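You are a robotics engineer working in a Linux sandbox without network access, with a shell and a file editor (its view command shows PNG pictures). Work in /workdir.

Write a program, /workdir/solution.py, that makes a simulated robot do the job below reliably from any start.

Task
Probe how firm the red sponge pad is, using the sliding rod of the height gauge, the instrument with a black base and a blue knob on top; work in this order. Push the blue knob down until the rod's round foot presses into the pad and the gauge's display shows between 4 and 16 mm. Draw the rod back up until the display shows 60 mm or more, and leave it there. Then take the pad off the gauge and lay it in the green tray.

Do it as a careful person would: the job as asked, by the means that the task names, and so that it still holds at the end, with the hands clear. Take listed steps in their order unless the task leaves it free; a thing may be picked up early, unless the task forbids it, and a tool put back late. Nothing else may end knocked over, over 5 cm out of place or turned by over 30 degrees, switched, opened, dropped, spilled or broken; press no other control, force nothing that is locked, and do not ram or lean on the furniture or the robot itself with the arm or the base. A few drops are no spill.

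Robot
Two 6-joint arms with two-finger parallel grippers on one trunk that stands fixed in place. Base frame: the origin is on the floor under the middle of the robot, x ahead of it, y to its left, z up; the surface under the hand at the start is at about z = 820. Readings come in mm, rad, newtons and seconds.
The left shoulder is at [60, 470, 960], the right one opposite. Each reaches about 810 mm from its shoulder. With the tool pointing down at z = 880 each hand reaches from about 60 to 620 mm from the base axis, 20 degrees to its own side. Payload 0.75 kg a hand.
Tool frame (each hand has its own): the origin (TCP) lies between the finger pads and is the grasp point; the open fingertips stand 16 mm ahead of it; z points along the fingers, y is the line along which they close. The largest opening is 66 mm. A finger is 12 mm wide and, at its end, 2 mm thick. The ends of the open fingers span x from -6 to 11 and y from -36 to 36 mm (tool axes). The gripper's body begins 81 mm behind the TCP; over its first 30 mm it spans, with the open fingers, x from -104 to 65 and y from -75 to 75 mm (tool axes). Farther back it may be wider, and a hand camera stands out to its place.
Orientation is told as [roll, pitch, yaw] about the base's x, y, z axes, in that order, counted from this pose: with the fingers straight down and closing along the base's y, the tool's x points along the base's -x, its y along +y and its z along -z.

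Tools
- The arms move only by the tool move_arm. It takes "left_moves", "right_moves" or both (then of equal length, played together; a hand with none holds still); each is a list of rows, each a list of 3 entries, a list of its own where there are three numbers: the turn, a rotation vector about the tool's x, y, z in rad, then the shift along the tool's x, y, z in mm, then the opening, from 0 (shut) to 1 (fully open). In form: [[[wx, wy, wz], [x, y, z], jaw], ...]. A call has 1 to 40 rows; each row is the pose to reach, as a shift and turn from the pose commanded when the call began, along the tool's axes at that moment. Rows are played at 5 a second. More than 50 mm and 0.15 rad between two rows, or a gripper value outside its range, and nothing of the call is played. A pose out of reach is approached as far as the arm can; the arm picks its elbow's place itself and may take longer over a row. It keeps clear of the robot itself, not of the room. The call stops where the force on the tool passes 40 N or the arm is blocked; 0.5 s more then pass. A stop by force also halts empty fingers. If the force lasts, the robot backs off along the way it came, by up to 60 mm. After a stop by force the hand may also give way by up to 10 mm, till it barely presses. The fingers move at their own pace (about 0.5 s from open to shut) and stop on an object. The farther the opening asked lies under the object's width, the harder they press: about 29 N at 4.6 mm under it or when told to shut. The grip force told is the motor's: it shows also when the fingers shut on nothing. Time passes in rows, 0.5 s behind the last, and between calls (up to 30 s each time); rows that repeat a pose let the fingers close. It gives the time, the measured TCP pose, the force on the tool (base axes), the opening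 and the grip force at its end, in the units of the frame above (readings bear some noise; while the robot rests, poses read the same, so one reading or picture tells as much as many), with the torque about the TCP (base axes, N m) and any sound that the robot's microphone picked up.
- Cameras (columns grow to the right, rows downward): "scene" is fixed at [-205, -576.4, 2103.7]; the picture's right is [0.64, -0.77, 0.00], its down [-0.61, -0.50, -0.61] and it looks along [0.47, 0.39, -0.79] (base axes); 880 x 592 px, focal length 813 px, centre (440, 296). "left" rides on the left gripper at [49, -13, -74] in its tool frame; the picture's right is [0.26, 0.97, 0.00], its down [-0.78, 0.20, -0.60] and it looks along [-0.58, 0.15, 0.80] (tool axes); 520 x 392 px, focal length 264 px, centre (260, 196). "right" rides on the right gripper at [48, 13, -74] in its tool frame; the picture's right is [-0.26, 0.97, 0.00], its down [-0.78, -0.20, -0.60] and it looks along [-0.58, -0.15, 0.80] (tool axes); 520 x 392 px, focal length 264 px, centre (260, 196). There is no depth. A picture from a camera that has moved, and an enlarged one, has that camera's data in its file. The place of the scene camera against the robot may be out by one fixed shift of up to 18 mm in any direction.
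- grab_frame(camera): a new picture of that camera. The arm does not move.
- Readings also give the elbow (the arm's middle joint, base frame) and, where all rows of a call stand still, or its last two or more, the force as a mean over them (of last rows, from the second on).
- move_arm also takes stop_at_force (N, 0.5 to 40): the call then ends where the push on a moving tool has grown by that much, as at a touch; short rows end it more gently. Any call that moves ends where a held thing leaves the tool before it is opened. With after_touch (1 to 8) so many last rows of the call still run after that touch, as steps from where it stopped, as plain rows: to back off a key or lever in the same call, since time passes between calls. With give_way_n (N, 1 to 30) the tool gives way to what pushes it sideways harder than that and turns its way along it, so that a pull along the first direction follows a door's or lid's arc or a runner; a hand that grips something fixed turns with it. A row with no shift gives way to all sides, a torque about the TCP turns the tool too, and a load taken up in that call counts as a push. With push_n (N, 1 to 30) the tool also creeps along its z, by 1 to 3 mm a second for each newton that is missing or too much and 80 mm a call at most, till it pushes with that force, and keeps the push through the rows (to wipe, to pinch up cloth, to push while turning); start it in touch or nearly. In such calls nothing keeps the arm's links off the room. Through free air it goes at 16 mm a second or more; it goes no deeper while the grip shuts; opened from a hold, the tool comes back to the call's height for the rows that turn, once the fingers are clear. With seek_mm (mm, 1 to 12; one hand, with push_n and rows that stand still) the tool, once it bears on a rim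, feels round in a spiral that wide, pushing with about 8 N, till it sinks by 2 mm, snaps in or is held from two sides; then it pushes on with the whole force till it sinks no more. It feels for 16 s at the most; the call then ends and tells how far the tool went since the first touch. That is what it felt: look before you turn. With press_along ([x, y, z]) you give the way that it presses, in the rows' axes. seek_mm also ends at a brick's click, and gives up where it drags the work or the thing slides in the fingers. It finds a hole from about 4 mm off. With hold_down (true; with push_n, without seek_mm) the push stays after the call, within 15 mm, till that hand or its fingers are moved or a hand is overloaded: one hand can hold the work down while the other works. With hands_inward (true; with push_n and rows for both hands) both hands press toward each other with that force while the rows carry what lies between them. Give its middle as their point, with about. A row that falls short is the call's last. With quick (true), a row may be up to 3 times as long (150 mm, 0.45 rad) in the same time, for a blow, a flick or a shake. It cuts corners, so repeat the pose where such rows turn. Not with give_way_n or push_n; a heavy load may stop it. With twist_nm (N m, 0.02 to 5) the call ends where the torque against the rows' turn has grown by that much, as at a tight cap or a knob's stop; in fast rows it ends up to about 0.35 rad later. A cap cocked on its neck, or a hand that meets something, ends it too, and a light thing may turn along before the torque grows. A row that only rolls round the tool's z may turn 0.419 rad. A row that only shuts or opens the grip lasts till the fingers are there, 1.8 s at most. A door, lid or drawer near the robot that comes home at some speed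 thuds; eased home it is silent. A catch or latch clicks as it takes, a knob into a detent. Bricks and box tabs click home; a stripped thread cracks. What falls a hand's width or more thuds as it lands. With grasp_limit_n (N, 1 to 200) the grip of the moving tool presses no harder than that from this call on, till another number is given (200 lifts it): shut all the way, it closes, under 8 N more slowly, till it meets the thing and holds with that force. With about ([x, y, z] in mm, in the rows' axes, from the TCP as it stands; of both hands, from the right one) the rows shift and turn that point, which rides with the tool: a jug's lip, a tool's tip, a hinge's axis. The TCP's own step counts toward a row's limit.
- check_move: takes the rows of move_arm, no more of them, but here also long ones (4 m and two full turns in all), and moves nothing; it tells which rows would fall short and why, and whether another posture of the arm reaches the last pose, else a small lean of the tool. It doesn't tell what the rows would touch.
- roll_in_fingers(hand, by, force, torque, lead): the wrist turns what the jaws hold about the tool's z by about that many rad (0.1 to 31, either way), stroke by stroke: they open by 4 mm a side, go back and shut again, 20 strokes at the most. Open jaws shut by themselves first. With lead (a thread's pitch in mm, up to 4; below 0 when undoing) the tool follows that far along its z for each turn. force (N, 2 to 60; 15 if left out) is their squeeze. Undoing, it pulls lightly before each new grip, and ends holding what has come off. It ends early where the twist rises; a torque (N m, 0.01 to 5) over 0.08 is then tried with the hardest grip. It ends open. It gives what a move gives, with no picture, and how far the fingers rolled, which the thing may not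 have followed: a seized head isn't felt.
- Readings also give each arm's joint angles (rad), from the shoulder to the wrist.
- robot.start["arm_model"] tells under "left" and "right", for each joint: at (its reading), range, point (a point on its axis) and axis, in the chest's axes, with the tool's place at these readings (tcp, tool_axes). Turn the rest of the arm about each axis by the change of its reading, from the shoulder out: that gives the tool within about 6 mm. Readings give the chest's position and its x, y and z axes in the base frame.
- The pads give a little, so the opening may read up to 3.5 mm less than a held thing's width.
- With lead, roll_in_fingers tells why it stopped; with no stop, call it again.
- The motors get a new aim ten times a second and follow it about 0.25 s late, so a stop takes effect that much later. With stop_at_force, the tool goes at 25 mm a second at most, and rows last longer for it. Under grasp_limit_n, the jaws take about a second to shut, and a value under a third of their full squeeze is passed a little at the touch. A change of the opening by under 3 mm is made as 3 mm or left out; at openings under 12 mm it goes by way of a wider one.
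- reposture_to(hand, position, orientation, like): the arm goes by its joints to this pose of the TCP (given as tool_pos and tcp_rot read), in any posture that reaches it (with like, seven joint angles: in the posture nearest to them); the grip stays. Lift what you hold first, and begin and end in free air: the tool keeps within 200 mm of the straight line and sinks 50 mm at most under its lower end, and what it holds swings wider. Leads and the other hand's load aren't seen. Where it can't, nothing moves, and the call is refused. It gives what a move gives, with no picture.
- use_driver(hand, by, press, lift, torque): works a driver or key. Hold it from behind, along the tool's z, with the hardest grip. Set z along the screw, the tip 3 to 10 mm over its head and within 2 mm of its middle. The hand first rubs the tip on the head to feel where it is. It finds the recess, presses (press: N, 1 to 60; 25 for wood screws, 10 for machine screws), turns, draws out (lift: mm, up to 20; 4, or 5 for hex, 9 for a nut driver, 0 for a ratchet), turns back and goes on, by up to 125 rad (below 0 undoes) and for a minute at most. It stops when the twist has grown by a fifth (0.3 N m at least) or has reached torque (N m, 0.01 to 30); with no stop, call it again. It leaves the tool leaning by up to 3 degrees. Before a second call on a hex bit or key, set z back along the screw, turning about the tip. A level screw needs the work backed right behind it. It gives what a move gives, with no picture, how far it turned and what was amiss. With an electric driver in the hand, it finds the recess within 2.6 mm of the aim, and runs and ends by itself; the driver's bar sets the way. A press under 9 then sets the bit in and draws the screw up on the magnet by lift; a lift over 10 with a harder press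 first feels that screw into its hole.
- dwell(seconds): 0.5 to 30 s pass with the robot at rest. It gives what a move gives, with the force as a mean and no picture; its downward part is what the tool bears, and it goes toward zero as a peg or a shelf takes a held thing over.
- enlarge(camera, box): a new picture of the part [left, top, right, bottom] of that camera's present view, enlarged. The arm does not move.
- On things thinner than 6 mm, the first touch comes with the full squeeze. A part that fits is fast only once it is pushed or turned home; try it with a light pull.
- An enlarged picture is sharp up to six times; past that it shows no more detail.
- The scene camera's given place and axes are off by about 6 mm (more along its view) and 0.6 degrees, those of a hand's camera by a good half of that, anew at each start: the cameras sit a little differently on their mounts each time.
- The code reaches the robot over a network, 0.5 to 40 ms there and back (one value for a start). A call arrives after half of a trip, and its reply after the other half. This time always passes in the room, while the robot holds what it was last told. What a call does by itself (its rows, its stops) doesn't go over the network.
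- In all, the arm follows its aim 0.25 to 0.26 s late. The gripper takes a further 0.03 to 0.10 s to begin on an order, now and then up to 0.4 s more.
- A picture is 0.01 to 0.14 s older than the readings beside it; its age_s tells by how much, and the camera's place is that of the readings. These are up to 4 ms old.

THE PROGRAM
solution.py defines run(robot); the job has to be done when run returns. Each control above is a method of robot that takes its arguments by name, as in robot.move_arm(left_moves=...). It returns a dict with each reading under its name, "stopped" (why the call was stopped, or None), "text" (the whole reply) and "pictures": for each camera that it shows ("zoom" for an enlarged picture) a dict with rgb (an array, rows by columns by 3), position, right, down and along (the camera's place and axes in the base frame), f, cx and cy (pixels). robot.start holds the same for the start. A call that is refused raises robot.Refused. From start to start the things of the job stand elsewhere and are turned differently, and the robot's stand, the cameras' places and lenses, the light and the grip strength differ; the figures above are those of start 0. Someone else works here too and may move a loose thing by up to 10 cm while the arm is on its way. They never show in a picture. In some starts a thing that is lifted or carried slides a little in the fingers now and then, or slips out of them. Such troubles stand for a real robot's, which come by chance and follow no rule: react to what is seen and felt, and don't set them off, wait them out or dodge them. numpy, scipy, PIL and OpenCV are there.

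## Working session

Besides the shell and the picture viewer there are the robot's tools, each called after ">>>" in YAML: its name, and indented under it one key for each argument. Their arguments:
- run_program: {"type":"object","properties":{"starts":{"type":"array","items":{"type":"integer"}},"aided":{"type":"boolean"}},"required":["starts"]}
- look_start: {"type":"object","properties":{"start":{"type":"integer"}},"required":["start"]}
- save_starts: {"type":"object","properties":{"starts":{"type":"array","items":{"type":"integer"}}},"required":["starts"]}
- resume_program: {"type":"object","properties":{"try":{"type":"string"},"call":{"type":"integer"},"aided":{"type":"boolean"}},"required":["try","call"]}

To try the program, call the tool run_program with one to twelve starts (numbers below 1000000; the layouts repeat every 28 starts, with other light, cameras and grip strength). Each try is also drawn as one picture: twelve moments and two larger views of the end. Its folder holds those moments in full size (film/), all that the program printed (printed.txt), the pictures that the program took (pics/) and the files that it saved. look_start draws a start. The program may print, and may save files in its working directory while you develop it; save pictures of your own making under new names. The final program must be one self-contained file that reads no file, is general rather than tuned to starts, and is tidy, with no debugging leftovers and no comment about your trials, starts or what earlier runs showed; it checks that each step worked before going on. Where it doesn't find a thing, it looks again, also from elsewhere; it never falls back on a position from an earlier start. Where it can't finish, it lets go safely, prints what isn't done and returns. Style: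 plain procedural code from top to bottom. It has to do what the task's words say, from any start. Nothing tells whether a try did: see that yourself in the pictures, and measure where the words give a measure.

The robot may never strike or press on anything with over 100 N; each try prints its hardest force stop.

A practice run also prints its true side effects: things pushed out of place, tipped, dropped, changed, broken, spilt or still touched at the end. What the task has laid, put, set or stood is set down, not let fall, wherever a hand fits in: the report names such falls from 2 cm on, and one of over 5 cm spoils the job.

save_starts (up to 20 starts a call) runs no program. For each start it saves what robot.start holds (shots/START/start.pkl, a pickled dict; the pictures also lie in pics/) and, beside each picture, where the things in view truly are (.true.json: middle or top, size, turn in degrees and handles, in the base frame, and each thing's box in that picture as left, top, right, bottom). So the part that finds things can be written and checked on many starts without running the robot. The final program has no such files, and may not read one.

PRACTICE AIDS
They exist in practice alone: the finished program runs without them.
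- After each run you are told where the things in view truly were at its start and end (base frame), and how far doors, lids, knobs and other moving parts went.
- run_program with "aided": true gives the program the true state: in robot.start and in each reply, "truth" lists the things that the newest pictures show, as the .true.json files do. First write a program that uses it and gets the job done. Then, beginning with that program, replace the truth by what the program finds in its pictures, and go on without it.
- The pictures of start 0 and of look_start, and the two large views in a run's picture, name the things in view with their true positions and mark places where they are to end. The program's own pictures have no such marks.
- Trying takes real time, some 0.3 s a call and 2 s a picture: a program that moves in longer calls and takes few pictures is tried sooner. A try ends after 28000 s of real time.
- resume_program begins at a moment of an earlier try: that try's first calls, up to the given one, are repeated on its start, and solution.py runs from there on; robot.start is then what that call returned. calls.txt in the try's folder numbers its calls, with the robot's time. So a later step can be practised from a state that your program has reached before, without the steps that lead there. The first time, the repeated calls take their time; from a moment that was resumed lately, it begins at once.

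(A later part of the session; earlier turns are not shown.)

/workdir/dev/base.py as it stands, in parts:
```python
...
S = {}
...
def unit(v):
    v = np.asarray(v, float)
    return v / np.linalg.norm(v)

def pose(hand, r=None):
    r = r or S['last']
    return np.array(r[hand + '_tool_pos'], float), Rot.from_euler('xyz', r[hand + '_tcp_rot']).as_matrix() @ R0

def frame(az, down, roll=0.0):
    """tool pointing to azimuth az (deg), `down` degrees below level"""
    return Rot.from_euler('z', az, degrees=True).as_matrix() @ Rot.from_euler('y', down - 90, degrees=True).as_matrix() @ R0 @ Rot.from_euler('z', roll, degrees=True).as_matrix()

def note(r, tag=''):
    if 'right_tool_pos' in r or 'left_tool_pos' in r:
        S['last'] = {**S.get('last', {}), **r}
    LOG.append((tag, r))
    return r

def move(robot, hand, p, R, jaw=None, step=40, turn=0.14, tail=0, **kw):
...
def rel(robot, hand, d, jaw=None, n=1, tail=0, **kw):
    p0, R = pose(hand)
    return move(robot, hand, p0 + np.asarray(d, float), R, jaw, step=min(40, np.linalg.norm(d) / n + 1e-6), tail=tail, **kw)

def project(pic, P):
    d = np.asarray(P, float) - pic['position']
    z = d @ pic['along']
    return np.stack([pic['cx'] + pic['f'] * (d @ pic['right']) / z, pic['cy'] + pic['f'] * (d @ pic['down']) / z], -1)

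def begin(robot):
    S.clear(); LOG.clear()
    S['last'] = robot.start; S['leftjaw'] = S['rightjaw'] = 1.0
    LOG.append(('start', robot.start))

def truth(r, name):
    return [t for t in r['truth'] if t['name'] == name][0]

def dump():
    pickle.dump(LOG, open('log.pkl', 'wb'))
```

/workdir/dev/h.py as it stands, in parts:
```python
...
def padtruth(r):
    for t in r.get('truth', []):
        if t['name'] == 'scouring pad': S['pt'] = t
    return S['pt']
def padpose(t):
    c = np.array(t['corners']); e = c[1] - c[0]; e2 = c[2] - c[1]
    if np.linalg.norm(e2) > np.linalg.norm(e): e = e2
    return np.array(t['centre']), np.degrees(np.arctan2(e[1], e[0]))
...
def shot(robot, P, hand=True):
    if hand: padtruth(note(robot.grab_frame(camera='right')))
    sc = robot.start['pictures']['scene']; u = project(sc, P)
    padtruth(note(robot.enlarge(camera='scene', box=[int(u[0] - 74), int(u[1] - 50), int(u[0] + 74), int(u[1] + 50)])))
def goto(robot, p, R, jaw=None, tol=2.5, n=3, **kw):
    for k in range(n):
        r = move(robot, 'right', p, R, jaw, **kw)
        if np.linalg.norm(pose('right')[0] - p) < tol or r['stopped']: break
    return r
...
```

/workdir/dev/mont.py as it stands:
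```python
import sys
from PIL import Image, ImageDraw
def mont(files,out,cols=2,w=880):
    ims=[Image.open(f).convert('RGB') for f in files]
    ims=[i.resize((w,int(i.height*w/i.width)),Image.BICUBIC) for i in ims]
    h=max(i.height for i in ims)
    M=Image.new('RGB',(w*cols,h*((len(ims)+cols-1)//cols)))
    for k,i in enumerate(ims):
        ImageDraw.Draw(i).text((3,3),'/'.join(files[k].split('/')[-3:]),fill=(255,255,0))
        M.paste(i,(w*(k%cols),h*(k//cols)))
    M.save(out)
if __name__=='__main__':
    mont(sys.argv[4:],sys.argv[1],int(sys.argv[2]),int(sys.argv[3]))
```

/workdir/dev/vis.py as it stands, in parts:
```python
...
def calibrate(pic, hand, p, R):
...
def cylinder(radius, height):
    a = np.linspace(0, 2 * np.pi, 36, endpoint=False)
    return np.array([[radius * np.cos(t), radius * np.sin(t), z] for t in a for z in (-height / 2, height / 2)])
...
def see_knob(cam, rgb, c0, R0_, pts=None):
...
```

```bash
cd /workdir; cat > dev/e6.py <<'E'
def aim(hand, eye, target, px, az_hint=None):
    """pose of a hand whose camera at `eye` sees `target` at tool direction px (deg from z toward -x)"""
    d = unit(np.asarray(target) - eye)
    R = frame(np.degrees(np.arctan2(d[1], d[0])), -np.degrees(np.arcsin(d[2])) + px)
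    return np.asarray(eye) - R @ [48.5, 13 if hand == 'right' else -13, -73], R
def disp(robot, D):
    pic = note(robot.grab_frame(camera='left'))['pictures']['left'] if 'lp' not in S else S['lp']
    S['lp'] = pic
    u = project(pic, D)
    r = note(robot.enlarge(camera='left', box=[int(u[0] - 65), int(u[1] - 49), int(u[0] + 65), int(u[1] + 49)]), 'disp')
    print('   now', [t.get('now') for t in r['truth'] if t['name'] == 'gauge plunger'], [(t['centre'], t['top_z']) for t in r['truth'] if t['name'] == 'scouring pad'])
def run(robot):
    begin(robot)
    K = np.array(truth(robot.start, 'gauge plunger')['handles'][0])
    P, yaw = padpose(padtruth(robot.start))
    cam = calibrate(robot.start['pictures']['right'], 'right', *pose('right'))[0]
    D = K + [-18, 0, -123]
    move(robot, 'left', *aim('left', D + [-270, 210, 40], D, 20))
    for az, dn in ((-15, 25), (0, 10), (0, 40), (0, 25)):
        R = frame(az, dn)
        goto(robot, K - R[:, 2] * 70, R, n=1)
        r = note(robot.grab_frame(camera='right'), 'k1')
    for back in (35, 0):
        p, R_ = pose('right')
        c, Rf, inl, med, sc, o = see_knob(cam, r['pictures']['right']['rgb'], R_.T @ (K - p), R_.T, cylinder(14, 18))
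        print(c, p + R_ @ c - K, inl, med, sc)
        K = p + R_ @ c
        goto(robot, K - R[:, 2] * back - R[:, 0] * 2, R, n=2)
        r = note(robot.grab_frame(camera='right'), 'k2')
    r = rel(robot, 'right', [0, 0, 0], jaw=0.0, tail=3); print(r['right_grasp_force'])
    disp(robot, D)
    p, R = pose('right')
    for k in range(9):
        rel(robot, 'right', [0, 0, -22 if k < 2 else -4.5]); print('   z', pose('right')[0] - p)
        disp(robot, D)
    shot(robot, P)
    for k in range(3):
        rel(robot, 'right', [0, 0, 27]); print('   z', pose('right')[0] - p)
        disp(robot, D)
    note(robot.grab_frame(camera='left'))
    dump()
E
cat dev/base.py dev/vis.py dev/h.py dev/e6.py > solution.py
```

```text
(no output)
```

>>> run_program:
  starts: [19]
  aided: true

```text
start 19: the program ran to its end; ended at 23 s after 44 calls; force stops 0; side effects: gauge plunger is still touched; picture: runs/008_start19/film.png
truly, at the start (base frame, mm): gauge plunger middle [583.0, -160.0, 1026.0], slid to 1.3 (shut 0.0, open 70.0); scouring pad middle [563.0, -160.0, 868.0]; green tray top [379.0, 150.0, 823.0], turned -115.0 degrees
truly, at the end (base frame, mm): gauge plunger middle [583.0, -160.0, 1022.0], slid to 5.5 (shut 0.0, open 70.0); scouring pad middle [563.0, -160.0, 868.0]; green tray top [379.0, 150.0, 823.0], turned -115.0 degrees; height gauge middle [610.0, -160.0, 960.0], turned -90.0 degrees; green tray middle [379.0, 150.0, 840.0], turned -115.0 degrees; round table index button middle [631.0, 91.0, 865.0], slid to -0.0 (shut 0.0, open 4.0); stud middle [699.0, -39.0, 841.0], turned 88.0 degrees; stud middle [711.0, -25.0, 840.0], turned -87.0 degrees; steel cup middle [710.0, -30.0, 845.0], turned -90.0 degrees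; stud middle [688.0, -30.0, 831.0], turned 175.0 degrees; round table power switch middle [631.0, 152.0, 872.0], turned to 0.0 degrees (shut 0.0, open 90.0); stud middle [703.0, -30.0, 831.0], turned -5.0 degrees; stud middle [755.0, -116.0, 827.0], turned 120.0 degrees; stud middle [717.0, -30.0, 831.0], turned 175.0 degrees; stud middle [732.0, -30.0, 831.0], turned -5.0 degrees; stud middle [790.0, -168.0, 827.0], turned -170.0 degrees
truly, parts that move: gauge plunger slides from 0 (shut) to 70 (open) mm: 1.3 at the start, 1.3 to 56.2 on the way, 5.5 at the end; round table index button slides from 0 (shut) to 4 (open) mm: -0 at the start, -0 to -0 on the way, -0 at the end; round table power switch turns from 0 (shut) to 90 (open) degrees: 0 at the start, 0 to 0 on the way, 0 at the end
9, -14.7, -8.7] w 66.1 None []
[ 4.4 -3.9 36. ] [ 0.7 -2.9 -0.2] 0.9263157894736842 0.282522348003738 0.88955784
right to [ 583.8 -154.4 1153. ] err [ 0.  -1.8 -1.1] [-0.2 -0.  -0.3] F [-14.8, -13.5, -7.5] w 66.1 None []
right to [ 583.8 -156.2 1151.9] err [1.3 1.1 0.8] [-0.  -0.   0.3] F [-15.0, -13.4, -2.2] w 24.9 None []
33.3
   now [1.4] [([563.0, -160.0, 868.0], 876.0)]
right to [ 585.1 -155.1 1130.7] err [0.1 0.2 3.2] [-0.5 -0.1 -0.1] F [0.7, 5.1, 6.9] w 24.9 None []
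   z [  0.1   0.2 -18.8]
   now [20.3] [([563.0, -160.0, 868.0], 876.0)]
right to [ 585.2 -154.9 1111.9] err [-0.1  0.4  3.1] [-0.1 -0.2  0.1] F [-1.1, 1.8, 7.5] w 24.6 None []
   z [  0.    0.6 -37.7]
   now [38.8] [([563.0, -160.0, 868.0], 876.0)]
right to [ 585.1 -154.5 1110.5] err [-0.1  0.   0.1] [-0.  -0.1  0. ] F [-0.8, 2.4, 7.8] w 24.6 None []
   z [ -0.1   0.6 -42.1]
   now [42.9] [([563.0, -160.0, 868.0], 876.0)]
right to [ 585.  -154.5 1106.1] err [ 0.2 -0.1  0.8] [ 0.  -0.1  0.1] F [-0.9, 2.2, 8.1] w 24.6 None []
   z [  0.1   0.5 -45.8]
   now [46.8] [([563.0, -160.0, 868.0], 876.0)]
right to [ 585.2 -154.6 1102.4] err [-0.2  0.2  0.2] [ 0.  -0.1  0.1] F [1.5, 3.6, 7.4] w 24.6 None []
   z [ -0.1   0.7 -50.1]
   now [51.0] [([563.0, -160.0, 868.0], 876.0)]
right to [ 585.  -154.4 1098.1] err [0.2 0.1 1. ] [ 0.  -0.2  0.1] F [-0.3, 4.5, 9.3] w 24.6 None []
   z [  0.1   0.8 -53.6]
   now [54.3] [([563.0, -160.0, 868.0], 876.0)]
right to [ 585.2 -154.3 1094.6] err [0.1 0.1 4. ] [-0.1 -0.5 -0. ] F [0.2, 4.4, 11.1] w 24.6 None []
   z [  0.2   0.9 -54.1]
   now [54.7] [([563.0, -160.0, 868.0], 876.0)]
right to [ 585.3 -154.2 1094.1] err [ 0.2 -0.2  3.4] [-0.  -0.3  0.1] F [-0.7, 6.5, 14.6] w 24.6 None []
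   z [  0.4   0.7 -55.2]
   now [55.5] [([563.0, -160.0, 868.0], 876.0)]
right to [ 585.5 -154.4 1093. ] err [0.2 0.2 3.8] [ 0.  -0.4  0.1] F [0.8, 6.0, 14.5] w 24.6 None []
   z [  0.6   0.9 -55.9]
   now [56.2] [([563.0, -160.0, 868.0], 876.0)]
right to [ 585.7 -154.2 1123.8] err [ -0.2  -0.1 -24.7] [-0.7  2.1  0.2] F [-16.2, -14.9, -2.1] w 24.4 None []
   z [  0.4   0.8 -53.6]
   now [54.1] [([563.0, -160.0, 868.0], 876.0)]
right to [ 585.5 -154.3 1126.1] err [ 0.4 -0.5 -6.6] [-0.2  0.7 -0.4] F [-19.1, -15.4, -3.9] w 24.4 None []
   z [  0.8   0.3 -33.2]
   now [33.6] [([563.0, -160.0, 868.0], 876.0)]
right to [ 585.9 -154.8 1146.5] err [ 0.1 -0.3  0.7] [ 0.  -0.1  0.2] F [-18.0, -15.5, -6.7] w 24.4 None []
   z [ 0.9  0.  -5.5]
   now [5.9] [([563.0, -160.0, 868.0], 876.0)]
```

```bash
cd /workdir; d=$(ls -d runs/* | tail -1); head -n 22 $d/printed.txt; python3 dev/mont.py /tmp/a.png 4 500 $(ls $d/pics/*.png | tail -n +4 | sed -n '1,8p;17,20p;23,24p')
```

```text
left to [ 371.7    6.8 1075.6] err [-0.6  5.6 -4.6] [0.8 0.3 0.5] F [-5.7, 12.3, -1.9] w 66.1 None []
right to [ 521.7 -143.6 1177.6] err [-1.1 -0.  -4.4] [-0.5  0.6  0.1] F [-11.2, -16.2, -8.9] w 66.1 None []
right to [ 514.1 -160.  1160.2] err [  5.4   7.8 -12.2] [-0.9  0.7 -0.5] F [10.4, 15.3, 0.5] w 66.1 None []
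right to [ 529.4 -160.  1193. ] err [-7.3 -6.1 14.2] [ 0.6 -1.8  0.6] F [-14.7, -13.1, -13.0] w 66.1 None []
right to [ 519.6 -160.  1177.6] err [  6.8   3.3 -16.1] [-0.6  2.2 -0.4] F [13.1, 16.0, 5.5] w 66.1 None []
[-16.5   5.7  54.3] [-0.8  8.5  3.3] 0.7643979057591623 0.2571827176823831 0.8733455
right to [ 551.4 -151.5 1167.9] err [-8.9 -4.  14.2] [ 1.  -1.3  0.1] F [-13.2, -12.1, -6.5] w 66.1 None []
right to [ 551.4 -151.5 1167.9] err [0.7 0.8 2.3] [-0.1 -0.2  0.4] F [-13.9, -14.7, -8.7] w 66.1 None []
[ 4.4 -3.9 36. ] [ 0.7 -2.9 -0.2] 0.9263157894736842 0.282522348003738 0.88955784
right to [ 583.8 -154.4 1153. ] err [ 0.  -1.8 -1.1] [-0.2 -0.  -0.3] F [-14.8, -13.5, -7.5] w 66.1 None []
right to [ 583.8 -156.2 1151.9] err [1.3 1.1 0.8] [-0.  -0.   0.3] F [-15.0, -13.4, -2.2] w 24.9 None []
33.3
   now [1.4] [([563.0, -160.0, 868.0], 876.0)]
right to [ 585.1 -155.1 1130.7] err [0.1 0.2 3.2] [-0.5 -0.1 -0.1] F [0.7, 5.1, 6.9] w 24.9 None []
   z [  0.1   0.2 -18.8]
   now [20.3] [([563.0, -160.0, 868.0], 876.0)]
right to [ 585.2 -154.9 1111.9] err [-0.1  0.4  3.1] [-0.1 -0.2  0.1] F [-1.1, 1.8, 7.5] w 24.6 None []
   z [  0.    0.6 -37.7]
   now [38.8] [([563.0, -160.0, 868.0], 876.0)]
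right to [ 585.1 -154.5 1110.5] err [-0.1  0.   0.1] [-0.  -0.1  0. ] F [-0.8, 2.4, 7.8] w 24.6 None []
   z [ -0.1   0.6 -42.1]
   now [42.9] [([563.0, -160.0, 868.0], 876.0)]
```

View /tmp/a.png

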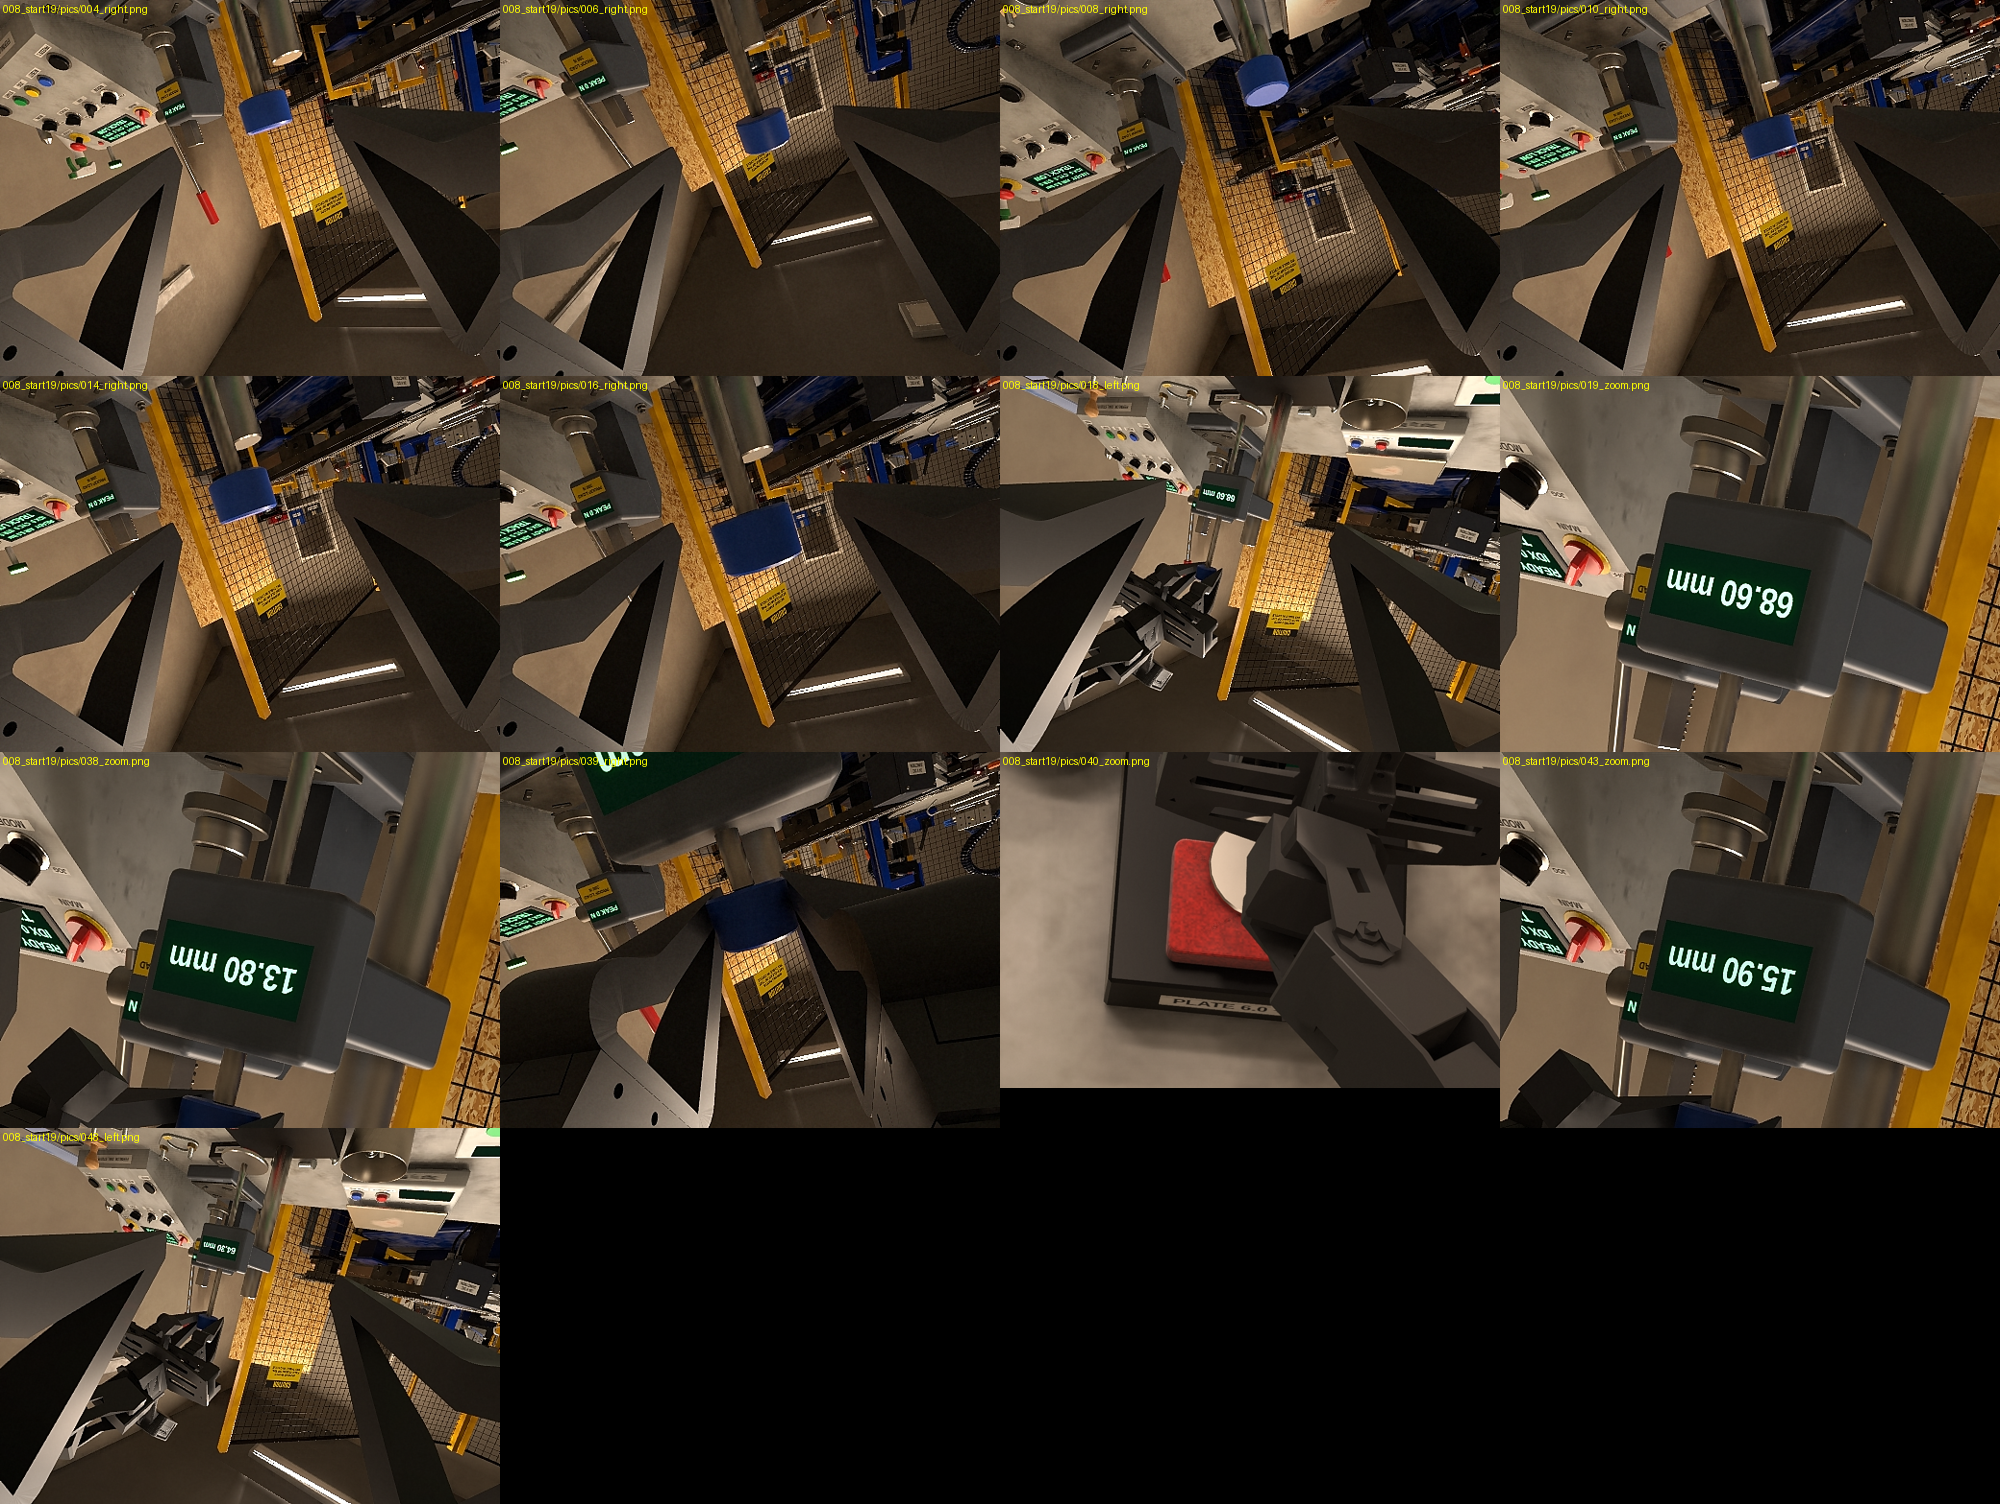

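```bash
cd /workdir; cat > dev/t7.py <<'E'
import pickle,sys,time; sys.path.insert(0,'dev')
exec(open('dev/base.py').read()+open('dev/vis.py').read())
np.set_printoptions(suppress=True,linewidth=150,precision=1)
L=pickle.load(open('runs/003_start1/log.pkl','rb'))
pic=L[1][1]['pictures']['zoom']
def ray(pic,u): return pic['along']+pic['right']*(u[0]-pic['cx'])/pic['f']+pic['down']*(u[1]-pic['cy'])/pic['f']
def back(pic,u,z,ax=2):
    d=ray(pic,u); return pic['position']+d*(z-pic['position'][ax])/d[ax]
o=np.array([530,-204.5,0])
for n,u,z in [('rod',(441,270),1062),('bl',(373,288),1062),('fl',(398,314),1062),('fr',(510,242),1062),('br',(484,214),1062),('arm bl',(272,139),1055)]:
    print(n,back(pic,u,z)-o)
for n,u in [('fl bottom',(401,366)),('fr bottom',(503,296)),('win tl',(409,326)),('win bl',(410,351)),('win tr',(503,265)),('win br',(499,291))]:
    print(n,back(pic,u,515,0)-o)
# knob size from clean-background views
L=pickle.load(open('runs/008_start19/log.pkl','rb'))
K = np.array(truth(L[0][1], 'gauge plunger')['handles'][0])
cam=calibrate(L[0][1]['pictures']['right'],'right',*pose('right',L[0][1]))[0]
np.set_printoptions(precision=2)
for tag,r in L:
    if 'right_tool_pos' in r: last=r
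    if tag in('k1','k2'):
        pic=r['pictures']['right']; p,R=pose('right',last)
        for rad,h in ((14,16),(14,17),(14,18)):
            c,Rf,inl,med,sc,o=see_knob(cam,pic['rgb'],R.T@(K-p),R.T,cylinder(rad,h))
            print(tag,rad,h,p+R@c-K,np.degrees(R@Rf[:,2])[:2],round(inl,2),round(med,2),round(sc,2))
ims=[]
for tag,r in L:
    if tag=='disp':
        pic=r['pictures']['zoom']; D=K+[-15,0,-115]
        yy,zz=np.meshgrid(np.arange(70,-70,-.25),np.arange(45,-45,-.25))
        uv=project(pic,D+np.stack([0*yy,yy,zz],-1)).astype(np.float32)-.5
        ims.append(cv2.remap(pic['rgb'][...,::-1],uv[...,0],uv[...,1],cv2.INTER_LINEAR))
cv2.imwrite('/tmp/a.png',np.hstack(ims[:3]))
E
python3 dev/t7.py
```

```text
rod [   0.1    0.1 1062. ]
bl [  13.2   32.7 1062. ]
fl [  -5.5   31.6 1062. ]
fr [  -9.   -36.6 1062. ]
br [  11.1  -36.1 1062. ]
arm bl [ 113.5   19.8 1055. ]
fl bottom [ -15.    36.7 1023.8]
fr bottom [ -15.   -30.3 1019.6]
win tl [ -15.    32.2 1064.8]
win bl [ -15.    31.1 1034.3]
win tr [ -15.   -27.6 1057.5]
win br [ -15.   -26.9 1029.5]
k1 14 16 [0.22 5.81 2.08] [-2.94  5.95] 0.94 0.16 0.88
k1 14 17 [0.92 5.61 2.04] [-0.74  5.36] 0.93 0.18 0.92
k1 14 18 [1.26 5.52 2.03] [1.57 4.78] 0.92 0.24 0.89
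k1 14 16 [ 0.74 10.24  4.48] [-7.36  7.93] 0.92 0.38 0.83
k1 14 17 [ 1.21 10.21  4.59] [-9.6   7.59] 0.95 0.35 0.83
k1 14 18 [ 4.79 10.02  5.44] [-9.96  7.5 ] 0.96 0.65 0.8
k1 14 16 [0.42 3.64 2.4 ] [-6.11  4.19] 0.85 0.16 0.82
k1 14 17 [1.81 3.64 1.8 ] [-3.66  4.1 ] 0.85 0.17 0.87
k1 14 18 [2.84 3.64 1.36] [-0.97  3.96] 0.84 0.25 0.88
k1 14 16 [-1.45  8.48  3.25] [-6.07  5.54] 0.84 0.23 0.84
k1 14 17 [-1.08  8.48  3.26] [-3.75  5.25] 0.84 0.25 0.86
k1 14 18 [-0.76  8.48  3.32] [-1.83  4.84] 0.76 0.26 0.87
k2 14 16 [-0.84  5.65  3.2 ] [-4.51  5.45] 0.92 0.31 0.88
k2 14 17 [-0.4   5.62  3.19] [-2.23  5.25] 0.94 0.31 0.9
k2 14 18 [-0.26  5.61  3.17] [0.17 4.93] 0.93 0.28 0.9
k2 14 16 [-4.44  5.85  2.57] [-5.08  5.81] 0.57 0.93 0.82
k2 14 17 [-1.96  5.26  2.76] [-3.91  6.19] 0.67 0.69 0.85
k2 14 18 [-1.   5.1  2.1] [0.91 5.98] 0.64 0.59 0.88
```

View /tmp/a.png

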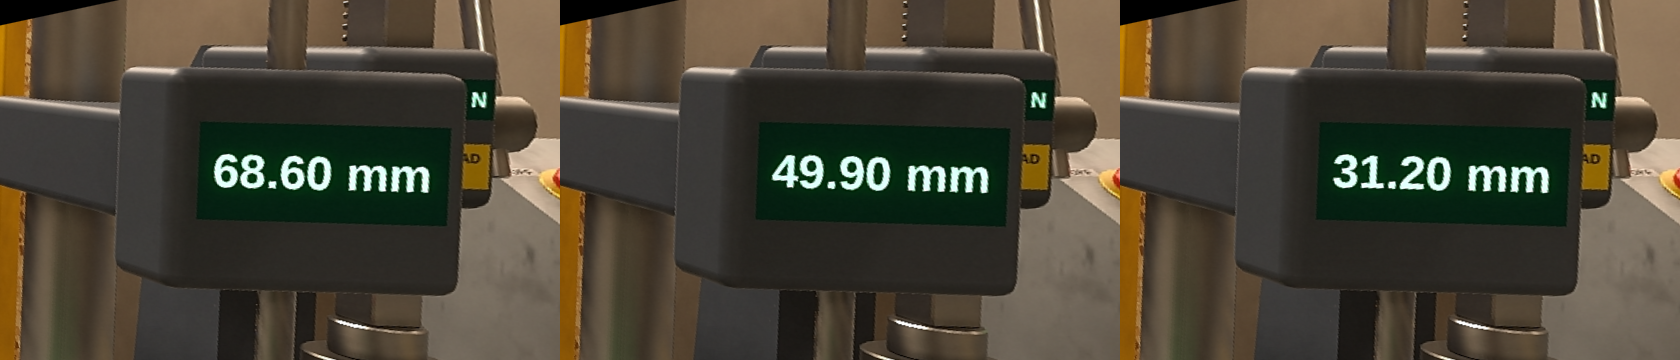

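```bash
cd /workdir; ls; ls dev runs; cat dev/base.py; cat dev/vis.py
```

```text
dev
pics
runs
shots
solution.py
start0
summ.py
dev:
base.py
e1.py
e2.py
e3.py
e4.py
e5.py
e6.py
h.py
mont.py
t1.py
t2.py
t3.py
t4.py
t5.py
t6.py
t7.py
vis.py

runs:
003_start1
004_start1
004_start19
005_start1
006_start1
007_start1
008_start19
import numpy as np, cv2, pickle
from scipy.spatial.transform import Rotation as Rot

R0 = np.diag([-1.0, 1.0, -1.0])
S = {}
LOG = []

def unit(v):
    v = np.asarray(v, float)
    return v / np.linalg.norm(v)

def pose(hand, r=None):
    r = r or S['last']
    return np.array(r[hand + '_tool_pos'], float), Rot.from_euler('xyz', r[hand + '_tcp_rot']).as_matrix() @ R0

def frame(az, down, roll=0.0):
    """tool pointing to azimuth az (deg), `down` degrees below level"""
    return Rot.from_euler('z', az, degrees=True).as_matrix() @ Rot.from_euler('y', down - 90, degrees=True).as_matrix() @ R0 @ Rot.from_euler('z', roll, degrees=True).as_matrix()

def note(r, tag=''):
    if 'right_tool_pos' in r or 'left_tool_pos' in r:
        S['last'] = {**S.get('last', {}), **r}
    LOG.append((tag, r))
    return r

def move(robot, hand, p, R, jaw=None, step=40, turn=0.14, tail=0, **kw):
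    p0, R0_ = pose(hand)
    if jaw is None: jaw = S[hand + 'jaw']
    S[hand + 'jaw'] = jaw
    d = R0_.T @ (np.asarray(p, float) - p0)
    w = Rot.from_matrix(R0_.T @ R).as_rotvec()
    n = int(max(1, np.ceil(np.linalg.norm(d) / step), np.ceil(np.linalg.norm(w) / turn)))
    rows = [[(w * k / n).tolist(), (d * k / n).tolist(), jaw] for k in range(1, n + 1)]
    rows += [rows[-1]] * tail
    r = note(robot.move_arm(**{hand + '_moves': rows}, **kw), 'move')
    p1, R1 = pose(hand)
    if S.get('verbose', 1): print(hand, 'to', np.round(p, 1), 'err', np.round(p1 - p, 1), np.round(np.degrees(Rot.from_matrix(R1 @ R.T).as_rotvec()), 1), 'F', r[hand + '_wrist_force'], 'w', r[hand + '_grip_width'], r['stopped'], list(r.get('pictures', {})))
    return r

def rel(robot, hand, d, jaw=None, n=1, tail=0, **kw):
    p0, R = pose(hand)
    return move(robot, hand, p0 + np.asarray(d, float), R, jaw, step=min(40, np.linalg.norm(d) / n + 1e-6), tail=tail, **kw)

def project(pic, P):
    d = np.asarray(P, float) - pic['position']
    z = d @ pic['along']
    return np.stack([pic['cx'] + pic['f'] * (d @ pic['right']) / z, pic['cy'] + pic['f'] * (d @ pic['down']) / z], -1)

def begin(robot):
    S.clear(); LOG.clear()
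    S['last'] = robot.start; S['leftjaw'] = S['rightjaw'] = 1.0
    LOG.append(('start', robot.start))

def truth(r, name):
    return [t for t in r['truth'] if t['name'] == name][0]

def dump():
    pickle.dump(LOG, open('log.pkl', 'wb'))
from scipy.ndimage import map_coordinates
from scipy.optimize import least_squares

PAD = np.array([99.0, 67.0, 16.0])
FINGER_OUTLINES = (
    np.array([[15.4, -33, -5.7], [8.6, -33, 16.5], [-1.7, -33, 16.5], [-5.5, -33, -1.2]]),
    np.array([[14.2, 33, 1.7], [8.8, 33, 16.6], [-1.6, 33, 16.7], [-3.3, 33, -4.0]]))

def sample(img, uv):
    return map_coordinates(img, [uv[..., 1] - 0.5, uv[..., 0] - 0.5], order=1, mode='nearest')

def in_tool(pic, p, R):
    cam = dict(pic)
    cam['position'] = R.T @ (pic['position'] - p)
    for k in ('right', 'down', 'along'):
        cam[k] = R.T @ pic[k]
    return cam

def calibrate(pic, hand, p, R):
    cam = in_tool(pic, p, R)
    grey = cv2.GaussianBlur(pic['rgb'].astype(np.float32).mean(2), (0, 0), 0.6)
    grey /= np.percentile(grey, 75)
    pts, normals = [], []
    for outline in FINGER_OUTLINES:
        outline = outline * [1, 1 if hand == 'right' else -1, 1]
        uv = project(cam, outline)
        for k in range(3):
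            t = unit(uv[k + 1] - uv[k])
            n = np.array([t[1], -t[0]])
            n *= np.sign(n @ (uv[k:k + 2].mean(0) - uv.mean(0)))
            for s in np.linspace(0.15, 0.85, 10):
                pts.append(outline[k] + s * (outline[k + 1] - outline[k]))
                normals.append(n)
    pts, normals = np.array(pts), np.array(normals)
    g = np.arange(-9, 9.1, 0.75)
    shifts = np.stack(np.meshgrid(g, g, g), -1).reshape(-1, 3)
    uv = project(cam, pts[None] - shifts[:, None])
    score = np.clip(sample(grey, uv + 2 * normals) - sample(grey, uv - 2 * normals), -0.4, 0.4).mean(1)
    shift = shifts[np.argmax(score)]
    uv = project(cam, pts - shift)
    steps = np.arange(-4, 4.01, 0.25)
    profile = sample(grey, uv[:, None] + steps[None, :, None] * normals[:, None])
    slope = np.clip(np.gradient(profile, axis=1), 0, None) ** 2
    edge = uv + normals * ((slope @ steps) / (slope.sum(1) + 1e-9))[:, None]
    good = profile[:, -1] - profile[:, 0] > 0.25
    fit = least_squares(lambda s: np.r_[((project(cam, pts - s) - edge) * normals).sum(1)[good], 0.1 * s], shift, loss='soft_l1', f_scale=0.4)
    cam['position'] = cam['position'] + fit.x
    return cam, fit.x, good.mean(), np.sqrt(np.mean(fit.fun[:-3] ** 2))

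def pad_points(corner=6.0, edge=1.5):
    pts = []
    for sx, sy in ((1, 1), (1, -1), (-1, 1), (-1, -1)):
        for a in np.linspace(0, np.pi / 2, 5):
            for b in (0, np.pi / 4, np.pi / 2):
                r = corner - edge + edge * np.cos(b)
                for sz in (1, -1):
                    pts.append([sx * (PAD[0] / 2 - corner + r * np.cos(a)), sy * (PAD[1] / 2 - corner + r * np.sin(a)), sz * (PAD[2] / 2 - edge + edge * np.sin(b))])
    return np.array(pts)
PAD_POINTS = pad_points()

def redness(rgb):
    r, g, b = cv2.GaussianBlur(rgb.astype(np.float32), (0, 0), 0.8).transpose(2, 0, 1)
    return (r - np.maximum(g, b) - np.abs(g - b)) / (r + 25)

def outline_of(mask):
    c = max(cv2.findContours(mask.astype(np.uint8), cv2.RETR_EXTERNAL, cv2.CHAIN_APPROX_NONE)[0], key=cv2.contourArea)[:, 0] + 0.5
    return c

def hull_gap(uv, outline):
    hull = uv[cv2.convexHull(uv.astype(np.float32), returnPoints=False)[:, 0]]
    t = np.roll(hull, -1, 0) - hull
    n = np.c_[t[:, 1], -t[:, 0]] / (np.linalg.norm(t, axis=1)[:, None] + 1e-9)
    return (outline @ n.T - (hull * n).sum(1)).max(1)

def fit_pad(cam, outline, c0, R0_, tilt_sd=0.08, pts=None):
    pts = PAD_POINTS if pts is None else pts
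    def place(x):
        return c0 + x[:3], R0_ @ Rot.from_rotvec(x[3:] / 50).as_matrix()
    def res(x):
        c, R = place(x)
        return np.r_[hull_gap(project(cam, c + pts @ R.T), outline), x[3:5] / 50 / tilt_sd]
    x = np.zeros(6)
    for scale in (5, 1):
        f = least_squares(res, x, loss='cauchy', f_scale=scale, diff_step=None)
        x = f.x
    return *place(x), np.mean(np.abs(f.fun[:-2]) < 1.5), np.median(np.abs(f.fun[:-2]))

def sharpen(outline, chroma, reach=4.0):
    """moves outline points to the half-way level of the colour step"""
    t = np.roll(outline, -4, 0) - np.roll(outline, 4, 0)
    n = np.c_[-t[:, 1], t[:, 0]] / (np.linalg.norm(t, axis=1)[:, None] + 1e-9)
    n *= np.sign(((outline - outline.mean(0)) * n).sum())
    steps = np.arange(-reach - 1, reach - 0.99, 0.25)
    profile = sample(chroma, outline[:, None] + steps[None, :, None] * n[:, None])
    slope = np.clip(-np.gradient(profile, axis=1), 0, None) ** 2
    return outline + n * ((slope @ steps) / (slope.sum(1) + 1e-9))[:, None]

def red_chroma(rgb):
    r, g, b = cv2.GaussianBlur(rgb.astype(np.float32), (0, 0), 0.8).transpose(2, 0, 1)
    return r - 0.6 * g - 0.6 * b

def cylinder(radius, height):
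    a = np.linspace(0, 2 * np.pi, 36, endpoint=False)
    return np.array([[radius * np.cos(t), radius * np.sin(t), z] for t in a for z in (-height / 2, height / 2)])
KNOB_POINTS = cylinder(14, 16)

def blueness(rgb):
    r, g, b = cv2.GaussianBlur(rgb.astype(np.float32), (0, 0), 0.8).transpose(2, 0, 1)
    return (b - np.maximum(r, g)) / (b + 25)
def blue_chroma(rgb):
    r, g, b = cv2.GaussianBlur(rgb.astype(np.float32), (0, 0), 0.8).transpose(2, 0, 1)
    return b - r

def see_knob(cam, rgb, c0, R0_, pts=None):
    pts = KNOB_POINTS if pts is None else pts
    mask = (blueness(rgb) > 0.2).astype(np.float32)
    uv = project(cam, c0 + pts @ R0_.T); mid = project(cam, c0)
    hull = cv2.convexHull((uv - mid).astype(np.float32))[:, 0]
    dist = (c0 - cam['position']) @ cam['along']
    best = None
    for scale in (0.8, 0.9, 1, 1.1, 1.25):
        n = int(np.abs(hull).max() * scale * 1.3) + 2
        inner, outer = np.zeros((2, 2 * n + 1, 2 * n + 1), np.float32)
        cv2.fillConvexPoly(inner, np.round(hull * scale + n).astype(np.int32), 1)
        cv2.fillConvexPoly(outer, np.round(hull * scale * 1.3 + n).astype(np.int32), 1)
        outer -= inner
        score = cv2.filter2D(mask, -1, inner / inner.sum() - outer / outer.sum())
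        v, u = np.indices(score.shape)
        score[np.hypot(u - mid[0], v - mid[1]) > 50 * cam['f'] / dist] = -1
        k = np.unravel_index(score.argmax(), score.shape)
        if best is None or score[k] > best[0]: best = (score[k], k[1] + .5, k[0] + .5, scale)
    sc, u, v, scale = best
    c = cam['position'] + dist / scale * (cam['along'] + cam['right'] * (u - cam['cx']) / cam['f'] + cam['down'] * (v - cam['cy']) / cam['f'])
    near = np.zeros(mask.shape, np.uint8)
    cv2.fillConvexPoly(near, np.round(hull * scale * 1.3 + [u, v]).astype(np.int32), 1)
    o = sharpen(outline_of(mask * near), blue_chroma(rgb), 3)
    return *fit_pad(cam, o, c, R0_, pts=pts), sc, o
```

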